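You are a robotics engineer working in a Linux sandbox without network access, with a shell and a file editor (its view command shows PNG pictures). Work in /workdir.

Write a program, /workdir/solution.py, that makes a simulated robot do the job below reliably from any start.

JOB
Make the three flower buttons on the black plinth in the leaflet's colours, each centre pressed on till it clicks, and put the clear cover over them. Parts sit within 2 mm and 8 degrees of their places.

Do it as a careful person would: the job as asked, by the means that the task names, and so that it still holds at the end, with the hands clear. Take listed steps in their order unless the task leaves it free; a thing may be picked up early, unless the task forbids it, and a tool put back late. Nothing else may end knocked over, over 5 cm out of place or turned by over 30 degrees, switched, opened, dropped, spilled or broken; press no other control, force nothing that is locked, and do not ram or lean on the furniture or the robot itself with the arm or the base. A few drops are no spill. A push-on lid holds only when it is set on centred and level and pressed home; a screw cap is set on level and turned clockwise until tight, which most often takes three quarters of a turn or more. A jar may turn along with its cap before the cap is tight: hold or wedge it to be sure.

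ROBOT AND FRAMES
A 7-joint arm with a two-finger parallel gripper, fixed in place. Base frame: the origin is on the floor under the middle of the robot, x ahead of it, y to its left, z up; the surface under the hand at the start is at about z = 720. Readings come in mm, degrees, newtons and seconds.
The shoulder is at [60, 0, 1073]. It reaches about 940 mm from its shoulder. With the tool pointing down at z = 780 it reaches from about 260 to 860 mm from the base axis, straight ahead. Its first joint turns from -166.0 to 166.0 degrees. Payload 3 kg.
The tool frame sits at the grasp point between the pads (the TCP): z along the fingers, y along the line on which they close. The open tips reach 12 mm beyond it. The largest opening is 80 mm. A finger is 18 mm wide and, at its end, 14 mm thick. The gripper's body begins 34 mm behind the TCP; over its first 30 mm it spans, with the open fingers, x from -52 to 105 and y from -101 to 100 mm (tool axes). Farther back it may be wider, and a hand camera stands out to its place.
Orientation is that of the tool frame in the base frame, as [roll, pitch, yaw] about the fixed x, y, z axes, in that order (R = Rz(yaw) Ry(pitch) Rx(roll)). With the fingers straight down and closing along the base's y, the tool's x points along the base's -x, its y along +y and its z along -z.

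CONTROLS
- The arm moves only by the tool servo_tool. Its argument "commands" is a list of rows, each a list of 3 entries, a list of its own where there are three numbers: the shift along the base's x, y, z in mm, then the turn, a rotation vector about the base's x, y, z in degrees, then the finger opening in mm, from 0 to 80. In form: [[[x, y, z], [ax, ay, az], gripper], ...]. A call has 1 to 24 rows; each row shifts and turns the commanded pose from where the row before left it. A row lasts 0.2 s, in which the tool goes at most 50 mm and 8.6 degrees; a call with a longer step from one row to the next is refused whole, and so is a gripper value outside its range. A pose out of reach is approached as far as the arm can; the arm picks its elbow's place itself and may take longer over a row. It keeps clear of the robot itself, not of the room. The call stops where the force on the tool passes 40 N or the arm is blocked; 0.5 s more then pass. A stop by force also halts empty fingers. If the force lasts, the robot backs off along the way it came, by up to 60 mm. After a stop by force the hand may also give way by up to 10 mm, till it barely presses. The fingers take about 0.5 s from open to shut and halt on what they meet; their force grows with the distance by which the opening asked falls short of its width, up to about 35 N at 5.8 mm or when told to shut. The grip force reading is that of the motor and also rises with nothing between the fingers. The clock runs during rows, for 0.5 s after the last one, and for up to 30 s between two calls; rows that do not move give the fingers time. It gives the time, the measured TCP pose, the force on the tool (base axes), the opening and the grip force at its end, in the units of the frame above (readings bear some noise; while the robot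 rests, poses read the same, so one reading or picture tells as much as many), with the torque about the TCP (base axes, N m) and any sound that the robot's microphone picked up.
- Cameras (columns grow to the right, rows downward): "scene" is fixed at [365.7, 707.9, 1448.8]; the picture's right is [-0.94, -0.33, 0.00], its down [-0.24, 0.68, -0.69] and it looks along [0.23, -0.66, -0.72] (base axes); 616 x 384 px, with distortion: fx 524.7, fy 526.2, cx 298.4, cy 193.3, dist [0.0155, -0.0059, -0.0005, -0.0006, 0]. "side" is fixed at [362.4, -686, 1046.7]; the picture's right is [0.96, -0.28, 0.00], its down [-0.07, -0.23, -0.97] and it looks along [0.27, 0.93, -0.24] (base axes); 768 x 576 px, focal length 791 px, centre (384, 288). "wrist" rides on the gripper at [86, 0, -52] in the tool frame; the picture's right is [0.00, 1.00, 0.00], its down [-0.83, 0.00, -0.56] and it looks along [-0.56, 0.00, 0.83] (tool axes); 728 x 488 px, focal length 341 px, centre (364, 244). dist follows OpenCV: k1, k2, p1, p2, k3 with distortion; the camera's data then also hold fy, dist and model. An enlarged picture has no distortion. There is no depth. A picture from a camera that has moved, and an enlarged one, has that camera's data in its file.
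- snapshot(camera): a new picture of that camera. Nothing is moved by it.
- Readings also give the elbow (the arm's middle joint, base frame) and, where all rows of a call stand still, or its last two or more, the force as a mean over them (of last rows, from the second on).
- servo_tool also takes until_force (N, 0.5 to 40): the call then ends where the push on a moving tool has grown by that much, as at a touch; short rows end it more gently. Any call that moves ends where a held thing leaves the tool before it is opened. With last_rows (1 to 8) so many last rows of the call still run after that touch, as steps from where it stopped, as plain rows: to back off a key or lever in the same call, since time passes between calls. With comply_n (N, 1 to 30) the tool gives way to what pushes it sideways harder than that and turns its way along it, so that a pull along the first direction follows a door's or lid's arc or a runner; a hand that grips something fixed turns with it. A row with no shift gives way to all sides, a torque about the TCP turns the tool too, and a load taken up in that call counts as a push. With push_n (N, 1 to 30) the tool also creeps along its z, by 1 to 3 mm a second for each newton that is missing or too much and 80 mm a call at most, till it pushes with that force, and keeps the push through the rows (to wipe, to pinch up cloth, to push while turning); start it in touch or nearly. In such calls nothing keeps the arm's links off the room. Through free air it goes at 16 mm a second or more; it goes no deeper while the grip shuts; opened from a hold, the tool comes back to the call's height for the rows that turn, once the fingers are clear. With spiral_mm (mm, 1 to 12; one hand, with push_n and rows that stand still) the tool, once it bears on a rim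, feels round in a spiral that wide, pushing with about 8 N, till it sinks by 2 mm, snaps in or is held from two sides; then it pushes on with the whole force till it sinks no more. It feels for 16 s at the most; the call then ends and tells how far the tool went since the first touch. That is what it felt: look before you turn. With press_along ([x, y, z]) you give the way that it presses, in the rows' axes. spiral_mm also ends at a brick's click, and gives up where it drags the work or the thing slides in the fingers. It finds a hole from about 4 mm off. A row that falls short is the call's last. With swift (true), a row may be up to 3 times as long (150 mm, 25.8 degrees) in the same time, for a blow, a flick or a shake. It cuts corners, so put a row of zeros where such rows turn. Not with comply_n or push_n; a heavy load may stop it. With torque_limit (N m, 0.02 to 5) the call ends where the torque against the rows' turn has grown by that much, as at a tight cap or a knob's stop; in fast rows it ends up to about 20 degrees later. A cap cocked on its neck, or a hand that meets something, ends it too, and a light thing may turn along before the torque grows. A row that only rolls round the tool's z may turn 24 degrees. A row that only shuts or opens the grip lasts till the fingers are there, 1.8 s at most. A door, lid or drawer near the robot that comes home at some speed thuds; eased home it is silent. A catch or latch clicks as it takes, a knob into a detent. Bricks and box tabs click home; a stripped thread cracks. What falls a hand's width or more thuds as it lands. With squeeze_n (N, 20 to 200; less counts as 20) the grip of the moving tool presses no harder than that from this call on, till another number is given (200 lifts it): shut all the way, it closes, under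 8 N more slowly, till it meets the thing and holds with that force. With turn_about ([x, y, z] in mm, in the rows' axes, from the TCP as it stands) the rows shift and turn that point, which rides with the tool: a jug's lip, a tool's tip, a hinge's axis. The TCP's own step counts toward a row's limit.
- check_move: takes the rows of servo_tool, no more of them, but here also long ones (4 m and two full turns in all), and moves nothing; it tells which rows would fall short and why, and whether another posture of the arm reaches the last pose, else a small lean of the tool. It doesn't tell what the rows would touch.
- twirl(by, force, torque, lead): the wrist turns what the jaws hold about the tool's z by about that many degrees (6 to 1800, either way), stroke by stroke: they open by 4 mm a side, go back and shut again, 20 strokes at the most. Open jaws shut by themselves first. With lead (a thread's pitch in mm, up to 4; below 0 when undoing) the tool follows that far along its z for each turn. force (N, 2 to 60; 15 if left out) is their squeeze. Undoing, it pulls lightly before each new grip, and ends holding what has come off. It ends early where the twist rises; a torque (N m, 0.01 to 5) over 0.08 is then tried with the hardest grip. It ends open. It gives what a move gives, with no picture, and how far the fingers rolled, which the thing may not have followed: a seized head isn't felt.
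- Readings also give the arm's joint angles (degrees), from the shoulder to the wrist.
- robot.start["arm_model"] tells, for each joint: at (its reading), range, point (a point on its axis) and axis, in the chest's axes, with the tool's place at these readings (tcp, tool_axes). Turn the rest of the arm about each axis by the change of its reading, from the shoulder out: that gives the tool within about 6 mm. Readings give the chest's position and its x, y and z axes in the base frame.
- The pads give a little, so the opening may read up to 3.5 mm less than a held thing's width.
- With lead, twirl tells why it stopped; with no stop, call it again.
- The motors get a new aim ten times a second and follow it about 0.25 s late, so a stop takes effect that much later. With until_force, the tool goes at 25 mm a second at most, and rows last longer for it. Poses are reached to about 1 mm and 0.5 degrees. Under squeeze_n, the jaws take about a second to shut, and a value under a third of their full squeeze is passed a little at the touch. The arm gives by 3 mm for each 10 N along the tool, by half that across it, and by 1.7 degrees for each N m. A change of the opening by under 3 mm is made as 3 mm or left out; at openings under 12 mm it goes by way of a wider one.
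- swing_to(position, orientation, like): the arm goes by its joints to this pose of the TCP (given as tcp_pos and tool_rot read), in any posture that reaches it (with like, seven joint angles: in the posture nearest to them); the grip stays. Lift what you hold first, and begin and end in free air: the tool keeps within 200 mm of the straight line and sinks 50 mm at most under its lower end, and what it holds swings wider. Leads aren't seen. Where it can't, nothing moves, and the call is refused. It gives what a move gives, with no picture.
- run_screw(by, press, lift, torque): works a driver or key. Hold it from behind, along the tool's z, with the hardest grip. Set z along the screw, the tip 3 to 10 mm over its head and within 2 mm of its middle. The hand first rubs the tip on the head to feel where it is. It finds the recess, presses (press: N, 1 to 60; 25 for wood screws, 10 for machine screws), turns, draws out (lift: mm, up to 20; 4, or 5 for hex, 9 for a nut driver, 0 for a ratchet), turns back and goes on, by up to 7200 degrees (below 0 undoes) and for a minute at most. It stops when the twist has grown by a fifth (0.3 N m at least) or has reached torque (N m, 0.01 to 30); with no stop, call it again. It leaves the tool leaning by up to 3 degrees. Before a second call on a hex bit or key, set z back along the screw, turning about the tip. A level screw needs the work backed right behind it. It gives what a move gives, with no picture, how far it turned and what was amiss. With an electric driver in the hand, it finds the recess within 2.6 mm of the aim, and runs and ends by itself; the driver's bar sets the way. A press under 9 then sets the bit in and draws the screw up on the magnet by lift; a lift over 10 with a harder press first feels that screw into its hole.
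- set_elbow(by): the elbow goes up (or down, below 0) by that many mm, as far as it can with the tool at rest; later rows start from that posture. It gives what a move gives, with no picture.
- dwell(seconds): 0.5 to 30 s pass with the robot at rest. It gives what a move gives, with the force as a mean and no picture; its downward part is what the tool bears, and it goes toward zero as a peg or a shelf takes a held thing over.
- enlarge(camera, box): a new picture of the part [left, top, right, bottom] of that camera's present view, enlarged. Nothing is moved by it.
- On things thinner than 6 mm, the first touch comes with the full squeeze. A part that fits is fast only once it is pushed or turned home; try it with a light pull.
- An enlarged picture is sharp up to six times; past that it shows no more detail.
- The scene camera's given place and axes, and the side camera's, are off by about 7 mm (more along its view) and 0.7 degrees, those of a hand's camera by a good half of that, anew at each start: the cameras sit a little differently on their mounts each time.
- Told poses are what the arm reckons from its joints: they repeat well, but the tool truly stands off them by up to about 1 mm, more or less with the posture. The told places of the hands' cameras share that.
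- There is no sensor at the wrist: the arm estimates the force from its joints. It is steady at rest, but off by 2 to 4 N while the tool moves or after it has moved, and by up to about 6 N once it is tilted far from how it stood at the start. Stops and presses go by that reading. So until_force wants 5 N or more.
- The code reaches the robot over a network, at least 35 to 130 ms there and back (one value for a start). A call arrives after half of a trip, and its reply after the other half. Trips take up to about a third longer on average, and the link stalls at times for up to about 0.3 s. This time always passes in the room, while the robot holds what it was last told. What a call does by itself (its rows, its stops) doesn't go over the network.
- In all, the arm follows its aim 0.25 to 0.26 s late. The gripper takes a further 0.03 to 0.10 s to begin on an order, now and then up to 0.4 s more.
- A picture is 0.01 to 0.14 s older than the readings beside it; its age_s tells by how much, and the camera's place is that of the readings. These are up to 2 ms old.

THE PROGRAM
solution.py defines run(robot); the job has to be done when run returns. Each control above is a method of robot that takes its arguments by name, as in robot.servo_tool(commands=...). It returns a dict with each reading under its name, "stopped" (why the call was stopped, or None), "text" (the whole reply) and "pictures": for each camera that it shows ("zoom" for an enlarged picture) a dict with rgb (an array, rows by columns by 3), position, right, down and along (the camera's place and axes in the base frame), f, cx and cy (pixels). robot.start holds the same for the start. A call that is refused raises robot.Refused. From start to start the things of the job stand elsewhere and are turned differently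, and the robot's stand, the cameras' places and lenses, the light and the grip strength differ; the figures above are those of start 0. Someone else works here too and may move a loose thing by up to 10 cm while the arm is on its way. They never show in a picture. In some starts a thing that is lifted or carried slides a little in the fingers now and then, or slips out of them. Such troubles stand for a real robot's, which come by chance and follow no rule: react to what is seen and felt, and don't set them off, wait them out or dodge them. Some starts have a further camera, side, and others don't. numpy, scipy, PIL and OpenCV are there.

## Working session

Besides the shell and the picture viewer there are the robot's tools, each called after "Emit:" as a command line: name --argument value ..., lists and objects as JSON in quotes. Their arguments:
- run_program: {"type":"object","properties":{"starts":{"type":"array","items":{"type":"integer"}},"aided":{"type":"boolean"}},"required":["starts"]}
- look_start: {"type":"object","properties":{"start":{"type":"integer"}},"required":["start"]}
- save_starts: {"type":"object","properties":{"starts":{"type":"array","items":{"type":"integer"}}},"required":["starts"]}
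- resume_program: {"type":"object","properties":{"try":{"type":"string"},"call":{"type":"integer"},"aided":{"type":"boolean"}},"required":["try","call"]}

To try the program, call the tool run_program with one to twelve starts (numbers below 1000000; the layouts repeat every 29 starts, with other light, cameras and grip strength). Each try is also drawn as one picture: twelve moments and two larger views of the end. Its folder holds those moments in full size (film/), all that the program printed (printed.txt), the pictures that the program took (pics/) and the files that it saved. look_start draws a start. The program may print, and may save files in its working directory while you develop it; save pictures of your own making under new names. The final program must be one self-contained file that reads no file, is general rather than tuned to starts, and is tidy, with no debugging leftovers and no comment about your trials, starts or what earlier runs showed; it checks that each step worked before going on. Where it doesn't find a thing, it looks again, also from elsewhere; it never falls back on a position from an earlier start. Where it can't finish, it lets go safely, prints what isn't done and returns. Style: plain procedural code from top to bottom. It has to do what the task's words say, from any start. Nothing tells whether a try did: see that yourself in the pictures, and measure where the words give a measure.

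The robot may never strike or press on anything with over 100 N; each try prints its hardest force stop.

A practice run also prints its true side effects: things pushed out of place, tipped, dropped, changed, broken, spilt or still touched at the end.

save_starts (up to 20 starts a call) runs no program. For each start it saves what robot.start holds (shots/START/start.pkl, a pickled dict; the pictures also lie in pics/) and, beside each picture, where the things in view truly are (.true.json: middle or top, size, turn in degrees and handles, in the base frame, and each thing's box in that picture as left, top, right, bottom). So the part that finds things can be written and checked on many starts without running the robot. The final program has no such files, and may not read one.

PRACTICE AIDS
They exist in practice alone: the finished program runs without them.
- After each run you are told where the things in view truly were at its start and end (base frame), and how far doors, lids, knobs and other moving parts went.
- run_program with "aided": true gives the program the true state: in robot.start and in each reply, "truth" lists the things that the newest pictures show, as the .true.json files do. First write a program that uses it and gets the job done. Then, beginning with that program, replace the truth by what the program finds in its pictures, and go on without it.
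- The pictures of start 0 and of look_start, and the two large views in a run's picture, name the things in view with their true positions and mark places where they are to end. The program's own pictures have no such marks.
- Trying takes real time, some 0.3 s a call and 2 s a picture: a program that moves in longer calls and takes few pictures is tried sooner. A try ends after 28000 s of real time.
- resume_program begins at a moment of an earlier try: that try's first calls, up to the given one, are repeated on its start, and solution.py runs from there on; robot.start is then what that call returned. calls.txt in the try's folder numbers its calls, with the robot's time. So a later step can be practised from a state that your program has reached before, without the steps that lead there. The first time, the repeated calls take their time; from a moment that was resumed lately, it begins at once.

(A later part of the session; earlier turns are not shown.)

```bash
cd /workdir/dev; cat p3_motion.py p4_find.py
```

```text
# ---------------------------------------------------------------- what the hand must keep clear of

BODY_POINTS = np.vstack([
    box_points((-22, -102, -60), (22, 102, -34), 12.0), box_points((-32, -110, -105), (32, 104, -60), 20.0),
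    box_points((-53, -22, -102), (-32, 22, -56), 15.0), box_points((-62, -62, -240), (62, 62, -105), 30.0),
    apply(shift(90, 0, -62) @ turn(y=-34.0), box_points((-15, -15, -13), (13, 15, 13), 10.0))])
NO_LOAD = np.zeros((0, 3))


def finger_points(opening):
    return np.vstack([box_points(low, high, 4.0) for low, high in finger_boxes(opening)])


def distance_to(points, kind, pose):
    """The least distance of the points from a thing, below 0 inside it."""
    local = apply(inverse(pose), points)
    least = np.inf
    for half_x, half_y, bottom, top in SOLIDS[kind]:
        level = abs(local[:, :2]) - [half_x, half_y] if half_y else np.hypot(*local[:, :2].T)[:, None] - half_x
        beyond = np.c_[level, abs(local[:, 2] - (top + bottom) / 2) - (top - bottom) / 2]
        least = (np.linalg.norm(np.maximum(beyond, 0), axis=1) + np.minimum(beyond.max(1), 0)).min(initial=least)
    return least


def leaflet_gaps(points):
    """Each point's distance from the leaflets, below 0 behind them."""
    leaflet = state["leaflet"]
    if leaflet is None:
        return np.full(len(points), 1000.0)
    local = apply(inverse(leaflet["pose"]), points)
    beside = np.interp(local[:, 0], leaflet["sideways"], leaflet["bare"])
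    return np.where(beside > 3.0, np.hypot(np.maximum(local[:, 2], 0.0), beside - 3.0), local[:, 2])


def leaflet_gap(tool):
    """The distance of the hand and its load from the leaflets."""
    return leaflet_gaps(apply(tool, np.vstack([BODY_POINTS, finger_boxes(80.0).reshape(-1, 3), state["load"]]))).min()


def obstacles():
    """Kind and pose of all that is known to stand on the table."""
    seated = [(kind, proper_pose(kind, seat)) for kind, seat in state["built"]]
    return [("plinth", state["plinth"])] + seated + [(thing["kind"], thing["pose"]) for thing in state["things"]]


def clearance(tool, opening, work):
    """The hand's least distance from its surroundings. The fingers may meet what lies at the work's pose, and touch down."""
    body, fingers = apply(tool, BODY_POINTS), apply(tool, finger_points(opening))
    least = min(leaflet_gaps(np.vstack([body, fingers])).min() - 2.0, body[:, 2].min() - TABLE)
    body = body[body[:, 2] < TABLE + 80.0]
    for kind, pose in obstacles():
        free = kind != "plinth" and apart(pose, work) < 6.0
        least = min(least, distance_to(body if free else np.vstack([body, fingers + [0, 0, 6.0 * (kind == "plinth")]]), kind, pose))
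    return least


def spare_reach(tool):
    """By how much the arm could stretch farther in this pose."""
    flange = tool[:3, 3] - 207.0 * tool[:3, 2] - SHOULDER
    along = flange @ tool[:3, 2]
    return 719.0 - np.hypot(along, np.sqrt(flange @ flange - along ** 2) - 88.0)


def awkwardness(tool):
    """A cost for wrist headings far from the natural one; infinite out of reach."""
    heading = tool_angles(tool)[0] - bearing(tool[:3, 3])
    if not -92.0 <= heading <= 190.0 or spare_reach(tool) < 4.0:
        return np.inf
    return abs(heading) / 90.0 + max(12.0 - spare_reach(tool), 0.0) / 4.0


# ---------------------------------------------------------------- moving

OVER_THE_SHOULDER = ((-380, 250, 1200, 10), (-380, -50, 1200, 30), (-60, -150, 1330, 30), (200, -150, 1330, 15), (450, 0, 1150, 0))
STILL = np.zeros(6)


def holding():
    return len(state["load"]) > 0


def note(reply):
    """Keep the readings of a reply, and where a load was lost; True if the call was not stopped."""
    tool = shift(*reply["tcp_pos"])
    tool[:3, :3] = Rotation.from_euler("xyz", reply["tool_rot"], degrees=True).as_matrix()
    state.update(tool=tool, opening=reply["opening"], force=np.array(reply["ft_force"], float), joints=reply["joint angles"])
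    if holding() and (reply["opening"] < state["width"] - 5.5 or "left the tool" in (reply.get("stopped") or "")):
        state.update(dropped=apply(tool, state["load"]).mean(0), load=NO_LOAD)
    state["clicks"] += sum(line.startswith("heard") and ("snap" in line or "click" in line) for line in reply["text"].splitlines())
    return not reply.get("stopped")


def rows_of(changes):
    return [[[float(v) for v in change[:3]], [float(v) for v in change[3:]], float(state["grip"])] for change in changes]


def servo(changes, **options):
    """Send rows of (shift, turn); False if they were stopped."""
    rows = rows_of(changes)
    return all(note(state["robot"].servo_tool(commands=rows[first:first + 24], **options)) for first in range(0, len(rows), 24))


def poses_between(start, end, step, turn_step=7.5):
    (heading, lean), (last_heading, last_lean) = tool_angles(start), tool_angles(end)
    way = end[:3, 3] - start[:3, 3]
    angle = np.hypot(last_heading - heading, np.linalg.norm(last_lean - lean))
    count = int(np.ceil(max(np.linalg.norm(way) / step, angle / turn_step, 1.0)))
    return [tool_pose(start[:3, 3] + t * way, heading + t * (last_heading - heading), lean + t * (last_lean - lean))
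            for t in np.arange(1, count + 1) / count]


def move(*targets, step=35.0, rest=0, **options):
    """Go in straight lines through the targets; False if stopped on the way."""
    poses = [state["tool"]]
    for target in targets:
        poses += poses_between(poses[-1], target, step)
    return servo([difference(a, b) for a, b in zip(poses, poses[1:])] + [STILL] * rest, **options)


def rise(height, step=15.0, rest=0):
    return move(shift(z=height) @ state["tool"], step=step, rest=rest)


def settle(target, within=0.3):
    """Land on a target in free air. The arm skips tiny steps, so each correction rides on a small bob."""
    bob = np.array([0, 0, 2.5, 0, 0, 0])
    for attempt in range(8):
        miss = difference(state["tool"], target)
        if np.hypot(*miss[:2]) < within + 0.03 * attempt and abs(miss[2]) < 1.0 and np.linalg.norm(miss[3:]) < 0.6:
            return
        if np.linalg.norm(miss[:3]) > 10.0 or np.linalg.norm(miss[3:]) > 5.0 or not servo([bob + miss, -bob]):
            return


def lower(target, step=2.0, force=6.0):
    """Go down to the target, the last bit slowly, and stop at a touch: how far above it the tool ends."""
    way = difference(state["tool"], target)
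    length = max(np.linalg.norm(way[:3]), 1.0)
    marks = np.r_[np.linspace(0.0, max(length - 4.0, 0.0), int(length / step) + 1), np.linspace(max(length - 4.0, 0.0), length, 5)]
    servo([way * part / length for part in np.diff(marks) if part > 0.0], until_force=force)
    return state["tool"][2, 3] - target[2, 3]


def set_grip(opening):
    state["grip"] = float(np.clip(opening, 0.0, 80.0))
    return servo([STILL] * 3)


def travel(target, opening=None):
    """Rise over the things, go across, keeping off the leaflet, and come down on the target."""
    here, hand = state["tool"], np.vstack([BODY_POINTS, [0, 0, TIP], state["load"]])
    lowest = min(apply(pose, hand)[:, 2].min() - pose[2, 3] for pose in (here, target))
    height = max(TABLE + 62.0 - lowest, min(here[2, 3], target[2, 3]))
    start, end = (at_height(pose, max(pose[2, 3], height)) for pose in (here, target))
    across, needed = [end], min(12.0, leaflet_gap(start) - 1.0, leaflet_gap(end) - 1.0)
    for back in (30.0, 60.0, 90.0, 120.0):
        way = [start] + across
        if min(leaflet_gap(pose) for a, b in zip(way, way[1:]) for pose in poses_between(a, b, 20.0)) >= needed:
            break
        across = [shift(*back * unit(state["leaflet"]["pose"][:3, 2] * [1, 1, 0])) @ pose for pose in (start, end)] + [end]
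    if start[2, 3] > here[2, 3] + 3.0 and not move(start, step=20.0):
        return False
    if opening is not None and not holding():
        state["grip"] = opening
    return move(*across, target, rest=2)


def reachable(*targets):
    poses = [state["tool"], *targets]
    reply = state["robot"].check_move(commands=rows_of([difference(a, b) for a, b in zip(poses, poses[1:])]))
    return "would fall short" not in reply


def swing(target):
    """Go to a pose in free air by the joints, into the arm's natural posture."""
    angles = Rotation.from_matrix(target[:3, :3]).as_euler("xyz", degrees=True)
    try:
        note(state["robot"].swing_to(position=target[:3, 3].tolist(), orientation=angles.tolist(),
                                     like=[bearing(target[:3, 3]), 0, 0, 130, 0, 50, 0]))
    except state["robot"].Refused:
        move(target)


def unwind(target):
    """Reach the first pose. An arm that begins behind the robot's mast has to come over the shoulder."""
    if state["tool"][0, 3] < 0 and not reachable(at_height(target, state["tool"][2, 3])):
        way = [state["tool"]] + [tool_pose(place, heading) for *place, heading in OVER_THE_SHOULDER]
        for start, end in zip(way, way[1:]):
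            servo([difference(start, end) / 12] * 12)
    swing(target)


def look(points, margin):
    """The views (one or none) that the hand camera gives of these points, enlarged."""
    lens = state["lens"]
    pixels = project({**lens, "pose": state["tool"] @ state["camera"] @ state["mount"]}, points)
    distance = np.linalg.norm(np.mean(points, 0) - apply(state["tool"], state["camera"][:3, 3]))
    size = np.array(lens["size"], float)
    low, high = pixels.min(0) - margin * lens["f"] / distance, pixels.max(0) + margin * lens["f"] / distance
    low, high = np.clip(low, 0, size), np.clip(high, 0, size)
    if (high - low < 6).any():
        return []
    half = size / 2 * np.clip(((high - low) / size).max(), 1 / 6, 1.0)
    middle = np.clip((low + high) / 2, half, size - half)
    box = [int(round(v)) for v in (*(middle - half), *(middle + half))]
    return [hand_view(state["robot"].enlarge(camera="wrist", box=box)["pictures"]["zoom"])]


def look_at(kind, pose, margin=6.0):
    return look(apply(pose, corners_of(kind)), margin)


def viewpoint(point, height, ahead, turned=0.0):
    """A free pose in reach with the TCP that high over the point and up to that far beyond it."""
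    heading = bearing(point) + np.clip(45.0 + wrapped(turned - 45.0), -80.0, 170.0)
    pose = tool_pose(point + [0, 0, height] + ahead * direction(heading), heading)
    for _ in range(40):
        if spare_reach(pose) > 15.0 and leaflet_gap(pose) > 20.0:
            break
        pose = shift(*-6.0 * direction(bearing(point))) @ pose
    return pose


# ---------------------------------------------------------------- maps of the table, one pixel to the mm

MAP = 900

# How far a fit may move a thing: when its height and tilt are known, when its tilt is known, and when neither is.
RESTING = (3.0, 3.0, 0.4, 0.3, 0.3, 10.0)
LEVEL = (3.0, 3.0, 3.0, 0.3, 0.3, 10.0)
LEANING = (4.0, 4.0, 4.0, 12.0, 12.0, 12.0)

STABLE_TILTS = {"back": (0, TIPPED, 131), "centre": (0, 90, 180)}
ANY_TILTS = {"back": (0, 20, 40, 60, 85, 108, 130, 155, 180), "centre": (0, 30, 60, 90, 120, 150, 180), "cover": (8, 16, 26)}


def finger_mask(view):
    """1 where the picture shows the room, 0 on the fingers, on the load and at its border."""
    mask = np.pad(np.ones(np.subtract(view["rgb"].shape[:2], 6), np.float32), 3)
    for low, high in screens(view, True):
        corners = apply(view["tool"], box_points(low - 2.0, high + 2.0, 100.0))
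        cv2.fillConvexPoly(mask, cv2.convexHull(project(view, corners).astype(np.int32)), 0.0)
    return mask


def top_view(views, z, kind=None):
    """The views laid on a level plane and averaged: their colours or, for a kind of thing, their edges."""
    points = np.stack(np.meshgrid(np.arange(MAP), np.arange(MAP), [z]), -1)[:, :, 0] + np.r_[state["corner"], 0]
    total, weights = 0.0, 1e-3
    for view in views:
        pixels = project(view, points).astype(np.float32)
        source = tones(view, kind) if kind else view["rgb"].astype(np.float32)
        flat, mask = (cv2.remap(image, pixels, None, cv2.INTER_LINEAR, borderMode=cv2.BORDER_REPLICATE)
                      for image in (source, finger_mask(view)))
        depth = np.maximum((points - view["pose"][:3, 3]) @ view["pose"][:3, 2], 50.0)
        weight = (mask * view["f"] ** 2 * (view["pose"][2, 3] - z) / depth ** 3).astype(np.float32)[..., None]
        total = total + weight * (edge_field(flat, 1.0, 0.012) if kind else flat)
        weights = weights + weight
    return total / weights


def on_map(image, points):
    return sample(image, np.asarray(points)[..., :2] - state["corner"])


def matched(spectrum, spots, ways):
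    """For each shift of an outline (its spots and their directions): how well it agrees with a square field of edges."""
    size = len(spectrum)
    columns, rows = np.round(spots[:, :2]).astype(int).T % size
    template = np.zeros((size, size, 2), np.float32)
    np.add.at(template, (rows, columns), -doubled(ways) / len(spots))
    return fft.irfft2((spectrum * fft.rfft2(template, axes=(0, 1)).conj()).sum(2), (size, size))


def outline_scores(field, edges, yaws):
    """For each place on the map: how well the outline agrees with the edges there at its best yaw, and that yaw."""
    spectrum = fft.rfft2(field, axes=(0, 1))
    scores, best = np.full((MAP, MAP), -1.0), np.zeros((MAP, MAP))
    for yaw in yaws:
        score = matched(spectrum, apply(turn(z=yaw), edges[:, :3]), apply(turn(z=yaw), edges[:, 3:6]))
        best[score > scores] = yaw
        scores = np.maximum(scores, score)
    return scores, best


def peaks(scores, yaws, z, spacing, count):
    """The poses at the best local maxima that lie before the leaflet and within the arm's reach."""
    rows, columns = np.nonzero(scores == cv2.dilate(scores, np.ones((2 * spacing + 1,) * 2, np.uint8)))
    places = np.c_[np.c_[columns, rows] + state["corner"], np.full(len(rows), z)]
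    allowed = (leaflet_gaps(places) > 0.0) & (abs(np.hypot(*places[:, :2].T) - 630.0) < 330.0)
    allowed &= distance_transform_edt(state["colours"].sum(2) > 1.0)[rows, columns] > 20.0
    order = [index for index in np.argsort(-scores[rows, columns]) if allowed[index]][:count]
    return [shift(*places[index]) @ turn(z=yaws[rows[index], columns[index]]) for index in order]


def colours_at(views, points):
    """The colours in which the views show these points, as rows; the sharpest views come first."""
    ranked = sorted(views, key=lambda view: -pixels_per_mm(view, np.mean(points, 0)))
    return [sample(view["rgb"], project(view, points)).astype(float) for view in ranked if in_sight(view, points).all()]


# ---------------------------------------------------------------- finding the things

def leaflet_plane(points):
    """The leaning plane that holds most of these points: its origin at the foot, x sideways, z out of the paper."""
    options = []
    for yaw in bearing(state["middle"]) - 90.0 + np.arange(-45.0, 45.0, 0.25):
        plane = shift(z=TABLE) @ turn(z=yaw) @ turn(x=90.0 - LEAFLET_LEAN)
        depths = np.sort(apply(inverse(plane), points)[:, 2])
< truncated lines 310-320 >
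...]
    count, plane = leaflet_plane(points) if len(points) else (0, None)
    if count < 30:
        return None
    local = apply(inverse(plane), points)
    printed = local[abs(local[:, 2]) < 15.0, 0]
    sideways = np.arange(-1000.0, 1001.0)
    grid = apply(plane, np.stack(np.meshgrid(sideways, np.arange(8.0, 100.0, 8.0), [0.0]), -1).reshape(-1, 3))
    votes, seen = 0.0, 0.5
    for view in views:
        pixels, visible = project(view, grid), in_sight(view, grid)
        upward = unit(project(view, grid + plane[:3, 1]) - pixels)
        votes = votes - visible * (sample(edge_field(tones(view, "leaflet"), 1.5, 0.03), pixels) * doubled(upward)).sum(1)
        seen = seen + visible
    upright = (votes / seen).reshape(-1, len(sideways)).mean(0)
    held = (abs(sideways[:, None] - printed) < LEAFLET_HALF).sum(1)
    middle = sideways[np.argmax((np.roll(upright, LEAFLET_HALF) + np.roll(upright, -LEAFLET_HALF)) * (held > 0.9 * held.max()))]
    # Another sheet may stand in the same row, so only a strip without print on each side counts as free.
    beyond = abs(sideways - middle) - LEAFLET_HALF
    others = np.r_[printed[abs(printed - middle) > LEAFLET_HALF + 60.0], np.inf]
    bare = (beyond > 0.0) & (beyond < 130.0) & (abs(sideways[:, None] - others).min(1) > 30.0)
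    return {"pose": plane, "sideways": sideways, "bare": distance_transform_edt(bare)}


def brightness(colours):
    return np.log(np.sum(colours, -1) + 30.0)


def tint(colours):
    """Red against green and green against blue, as shares of the whole and measured from the table's."""
    return -np.diff(colours, axis=-1) / (np.sum(colours, -1, keepdims=True) + 30.0) - state["table tint"]


def band_mean(image, inner, outer):
    radius = np.hypot(*np.mgrid[-outer:outer + 1, -outer:outer + 1])
    band = np.float32((radius >= inner) & (radius <= outer))
    return cv2.filter2D(image, -1, band / band.sum())


def band_spread(image, inner, outer):
    return np.sqrt(np.maximum(band_mean(image ** 2, inner, outer) - band_mean(image, inner, outer) ** 2, 0.0))


def round_about(image, pose, *radii):
    """A map's values on circles about a place."""
    return on_map(image, apply(pose, np.vstack([circle(radius, 0.0, 24)[:, :3] for radius in radii])))


def colourfulness(pose, *radii):
    return np.median(np.linalg.norm(tint(round_about(state["colours"], pose, *radii)), axis=1))


def roundness(field, radius):
    """For each place on the map, how well a circle near it agrees with the edges."""
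    return cv2.dilate(outline_scores(field, circle(radius, 0.0, 60), [0.0])[0].astype(np.float32), np.ones((7, 7), np.uint8))


def find_backs(field):
    """Ivory discs that are brighter than the table round them: (score, pose), the best first."""
    light, hue = brightness(state["colours"]), np.linalg.norm(tint(state["colours"]) - IVORY, axis=2).astype(np.float32)
    rounds = roundness(field, DISC_RADIUS)
    scores = band_mean(light, 4, 10) - band_mean(light, 13, 16) - 4.0 * np.maximum(band_mean(hue, 0, 10) - 0.04, 0.0)
    found = []
    for pose in peaks(scores * rounds, np.zeros_like(scores), TABLE + BACK_FOOT, 9, 40):
        disc, outside = round_about(state["colours"], pose, 7.0, 9.0), round_about(light, pose, 16.0)
        score = min(np.percentile(brightness(disc), 30) - np.percentile(outside, 60), 0.3) * on_map(rounds, pose[:3, 3])
        if np.linalg.norm(np.median(tint(disc), 0) - IVORY) < 0.06 and colourfulness(pose, 18.0) < 0.035:
            found.append((float(score), pose))
    return sorted((pair for pair in found if pair[0] > 0.04), key=lambda pair: -pair[0])


def find_centres(field, backs):
    """Small colourless spots full of reflections on the calm table: (score, pose), the best first."""
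    light, hue = brightness(state["colours"]), np.linalg.norm(tint(state["colours"]), axis=2).astype(np.float32)
    for back in backs:
        cv2.circle(light, np.int32(back[:2, 3] - state["corner"]).tolist(), 14, float(np.median(round_about(light, back, 19.0))), -1)
    rounds = roundness(field, CENTRE_PROFILE[0][0] + 0.3)
    gleam = cv2.dilate(light, np.ones((7, 7), np.uint8)) - band_mean(light, 11, 16)
    scores = band_mean(np.minimum(band_spread(light, 0, 8), gleam) - 2.0 * band_mean(hue, 0, 8), 0, 4) * band_mean(rounds, 0, 4)
    found = []
    for pose in peaks(scores, np.zeros_like(scores), TABLE, 7, 80):
        inside, outside = round_about(light, pose, 2.0, 4.0, 6.0), round_about(light, pose, 13.0, 16.0)
        level = np.median(outside)
        score = min(inside.std(), inside.max() - level) - np.percentile(abs(outside - level), 65)
        if colourfulness(pose, 3.0, 6.0) < 0.07 and colourfulness(pose, 14.0) < 0.035:
            found.append((float(score * on_map(rounds, pose[:3, 3])), pose))
    return sorted((pair for pair in found if pair[0] > 0.03), key=lambda pair: -pair[0])


def colour_of(views, kind, pose):
    """The name of a ring's colour, by its petals."""
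    offset, radius = PETALS[kind]
    seen = colours_at(views, apply(pose, circle(offset + 0.2 * radius, 1.5, 5)[:, :3]))
    if not seen:
        return None
    hue = tint(np.median(np.vstack(seen[:3]), 0))
    if np.linalg.norm(hue) < 0.09:
        return "white"
    return min(HUES[kind], key=lambda name: abs(wrapped(bearing(hue) - HUES[kind][name])))


def find_rings(views, field, kind):
    scores, yaws = outline_scores(field, ring_outline(np.array([0, 0, 1000.0]), kind), np.arange(0, 72, 6))
    poses = [fit(views, kind, pose, RESTING, (2.0, 1.5)) for pose in peaks(scores, yaws, TABLE + RING_ON_PEG, 12, 10)]
    return sorted(((agreement(views, kind, pose), pose) for pose in poses), key=lambda pair: -pair[0])


def label_side(views, pose):
    """Above 0 where the golden label is on the base's -y side, below 0 where it is on the other."""
    golden = []
    for side in (-1, 1):
        spots = apply(pose, line((-30, side * BASE[1], -16.5), (30, side * BASE[1], -16.5), 3.0)[:, :3])
        facing = [view for view in views if side * unit(view["pose"][:3, 3] - spots.mean(0)) @ pose[:3, 1] > 0.2]
        golden.append(max([np.median(tint(colours).sum(1)) - 0.11 for colours in colours_at(facing, spots)], default=0.0))
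    return golden[0] - golden[1]


def find_plinths(views, field):
    scores, yaws = outline_scores(field, seats_outline(np.array([0, 0, 1000.0])), np.arange(0, 360, 1.5))
    poses = [fit(views, "plinth", pose, RESTING, (2.0, 1.5)) for pose in peaks(scores, yaws, TABLE + PLINTH_TOP, 20, 8)]
    return sorted(((agreement(views, "plinth", pose), pose) for pose in poses), key=lambda pair: -pair[0])


def find_covers(field):
    scores, yaws = outline_scores(field, rectangle(COVER[0] - 1.0, COVER[1] - 1.0, 0.0, 1.0), np.arange(0, 180, 1.5))
    poses = peaks(scores, yaws, TABLE + COVER[2], 12, 15)
    return [(float(on_map(scores.astype(np.float32), pose[:3, 3])), pose) for pose in poses if apart(pose, state["plinth"]) > 50.0]


def ways_to_lie(kind, tilts):
    """The orientations with these tilts that a fallen part is tried in."""
    spins = range(0, 180, 3) if kind == "cover" else range(0, 72, 9) if kind in PETALS else [0]
    step = 90 if kind == "cover" else 24
    return [turn(z=spin) @ turn(*tilt * direction(way)) for tilt in tilts for way in range(0, 360, step if tilt % 180 else 360) for spin in spins]


def scan(views, kind, place, span, heights, tilts):
    """The poses, the best first, in which the part's outline meets edges in all the views, within the span of a place."""
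    cell = (span + abs(corners_of(kind)).max() + 4.0) / 128
    steps = (np.arange(256) - 128) * cell
    plane = np.stack(np.meshgrid(steps, steps, [0.0]), -1)[:, :, 0] + place
    steps = steps[abs(steps) <= span]
    volume = np.stack(np.meshgrid(steps + place[0], steps + place[1], heights), -1)

    def flattened(view, points):
        eye = view["pose"][:3, 3]
        return (eye + (points - eye) * (place[2] - eye[2]) / (points[..., 2:] - eye[2]) - place)[..., :2] / cell

    fields = [edges_of(sample(tones(view, kind), project(view, plane)), kind, 1.2, 1.0 / cell) * in_sight(view, plane)[..., None] for view in views]
    spectra = [fft.rfft2(field, axes=(0, 1)) for field in fields]
    spots = [np.float32(flattened(view, volume) + 128) for view in views]
    ways, scores, best = ways_to_lie(kind, tilts), np.full(volume.shape[:3], -1.0, np.float32), np.zeros(volume.shape[:3], int)
    for number, way in enumerate(ways):
        pose, score = shift(*place) @ way, 0.0
        for view, spectrum, spot in zip(views, spectra, spots):
            edges = outline(kind, apply(inverse(pose), view["pose"][:3, 3]))
            here, on = (flattened(view, apply(pose, edges[:, :3] + by * edges[:, 3:6])) for by in (0.0, 0.1))
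            score = score + sample(matched(spectrum, here, unit(on - here)), spot)
        best[score > scores] = number
        scores = np.maximum(scores, score)
    top = scores.max(2)
    rows, columns = np.nonzero(top == cv2.dilate(top, np.ones((11, 11), np.uint8)))
    found = [(row, column, np.argmax(scores[row, column])) for row, column in zip(rows, columns)]
    return [shift(*volume[index]) @ ways[best[index]] for index in sorted(found, key=lambda index: -scores[index])]


def fallen_poses(views, kind, colour, place, span, heights, count):
    """How the part may lie there, on a level top or leaning on something: (score, pose, slack), the best first."""
    seated = [proper_pose(*part)[:3, 3] for part in state["built"] if part[0] == kind]
    reaches, found = (2.0, 1.5, 1.0, 0.7) if span > 30.0 else (1.5, 1.0, 0.7, 0.5), []
    for tilts in [[tilt] for tilt in STABLE_TILTS.get(kind, [0])] + [ANY_TILTS.get(kind, (0, 18, 33, 50, 70, 90))]:
        poses = [pose for pose in scan(views, kind, place, span, heights, tilts)[:40]
                 if all(np.linalg.norm(pose[:3, 3] - part) > 7.0 for part in seated) and (not colour or colour_of(views, kind, pose) == colour)]
        for pose in poses[:count]:
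            stable = len(tilts) == 1
            pose = fit(views, kind, pose, LEVEL if stable else LEANING, reaches)
            over = apply(pose, corners_of(kind))[:, 2].min() - TABLE
            if stable and over < 2.5:
                pose = fit(views, kind, shift(z=-over) @ pose, RESTING, reaches)
            if stable or over > -3.0:
                found.append((agreement(views, kind, pose) + 0.06 * stable, pose, RESTING if stable else LEANING))
    return sorted(found, key=lambda option: -option[0])


# ---------------------------------------------------------------- the survey of the table

# Poses to look from: bearing against the table's middle, distance, height and heading against the bearing.
SWEEPS = (((-22, 470, 990, 0), (0, 470, 990, 0), (24, 470, 990, 0), (20, 690, 960, 0), (0, 690, 960, 0), (-20, 690, 960, 0)),
          ((-28, 500, 960, 20), (-5, 430, 960, -10), (28, 500, 960, -20), (26, 710, 930, -15), (9, 720, 930, 10),
           (-8, 720, 930, -10), (-26, 710, 930, 15)))


def sweep_poses():
    stops = [(bearing(state["middle"]) + turned, *rest) for turned, *rest in SWEEPS[state["sweeps"] % len(SWEEPS)]]
    return [tool_pose(radius * direction(angle) + [0, 0, z], angle + heading) for angle, radius, z, heading in stops]


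def sweep():
    """Pictures of the whole table, each with the tool's reading; every other sweep takes them from elsewhere."""
    views = []
    for pose in sweep_poses():
        while leaflet_gap(pose) < 20.0:
            pose = shift(*-10.0 * direction(bearing(pose[:3, 3]))) @ pose
        travel(pose, 80.0)
        views.append({**hand_view(state["robot"].snapshot(camera="wrist")["pictures"]["wrist"]), "read": state["tool"]})
    state["sweeps"] += 1
    return views


def calibrate():
    """Learn from a sweep, or from two if need be, how the camera sits and where the leaflet stands: the views."""
    views = []
    for _ in SWEEPS:
        views += sweep()
        offsets = [difference(state["camera"], inverse(view["read"]) @ view["told"]) for view in views]
        state["camera"] = nudged(state["camera"], np.mean(offsets, 0))
        matches = matched_rays(views)
        state["mount"], score = solve_mount(views, matches)
        for view in views:
            view.update(tool=view["told"] @ inverse(state["camera"]), pose=view["told"] @ state["mount"])
        state["leaflet"] = find_leaflet(views, matches)
        if score > 0.6 and state["leaflet"] is not None:
            break
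    return views


def map_table(views):
    """Map the table's colours, and how much each place looks like something other than bare table."""
    state["colours"], state["table tint"] = top_view(views, TABLE + 7.0), 0.0
    state["table tint"] = np.median(tint(state["colours"][250:-250, 250:-250]).reshape(-1, 2), 0)
    light = brightness(state["colours"])
    lighter = light - cv2.medianBlur(np.uint8(36.0 * light), 121) / 36.0
    odd = np.maximum(np.linalg.norm(tint(state["colours"]), axis=2) / 0.1, lighter / 0.5)
    state["clutter"] = cv2.GaussianBlur(np.float32(np.clip(1.5 * odd - 0.5, 0.0, 1.0)), (0, 0), 2.5)


def misses_at(kind, pose):
    """How often a thing of this kind was looked for there in vain."""
    return sum(kind == other and apart(pose, place) < 10.0 for other, place in state["misses"])


def likeliest(kind, found):
    """The poses of the finds, best first, without the parts already seated."""
    seated = [proper_pose(*part) for part in state["built"]] if kind != "plinth" else []
    ranked = sorted(found, key=lambda pair: -pair[0] * 0.6 ** misses_at(kind, pair[1]))
    return [pose for _, pose in ranked if all(apart(pose, part) > 22.0 for part in seated)]


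def survey(views=None):
    """Look over the whole table for the plinth and for the parts that are still to be used."""
    views = views or sweep()
    map_table(views)
    plinths = likeliest("plinth", find_plinths(views, top_view(views, TABLE + PLINTH_TOP + 2.0 * bool(state["built"]), "plinth")))
    if plinths and not (state["plinth checked"] and agreement(views, "seats", state["plinth"]) > 0.5):
        state.update({"plinth": plinths[0], "plinth checked": False})
    wanted = [step[:2] for step in steps_left()[holding():]]
    field = top_view(views, TABLE + RING_ON_PEG, "large")
    found = {("back", None): likeliest("back", find_backs(top_view(views, TABLE + BACK_FOOT, "back")))[:wanted.count(("back", None))],
             ("cover", None): likeliest("cover", find_covers(top_view(views, TABLE + COVER[2], "cover")))}
    found["centre", None] = likeliest("centre", find_centres(top_view(views, TABLE + 5.0, "centre"), found["back", None]))
    for kind in {kind for kind, _ in wanted} & set(PETALS):
        for pose in likeliest(kind, find_rings(views, field, kind)):
            found.setdefault((kind, colour_of(views, kind, pose)), []).append(pose)
    state["things"] = [{"kind": kind, "colour": colour, "pose": found[kind, colour].pop(0), "fallen": False}
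                       for kind, colour in wanted if found.get((kind, colour))]
```

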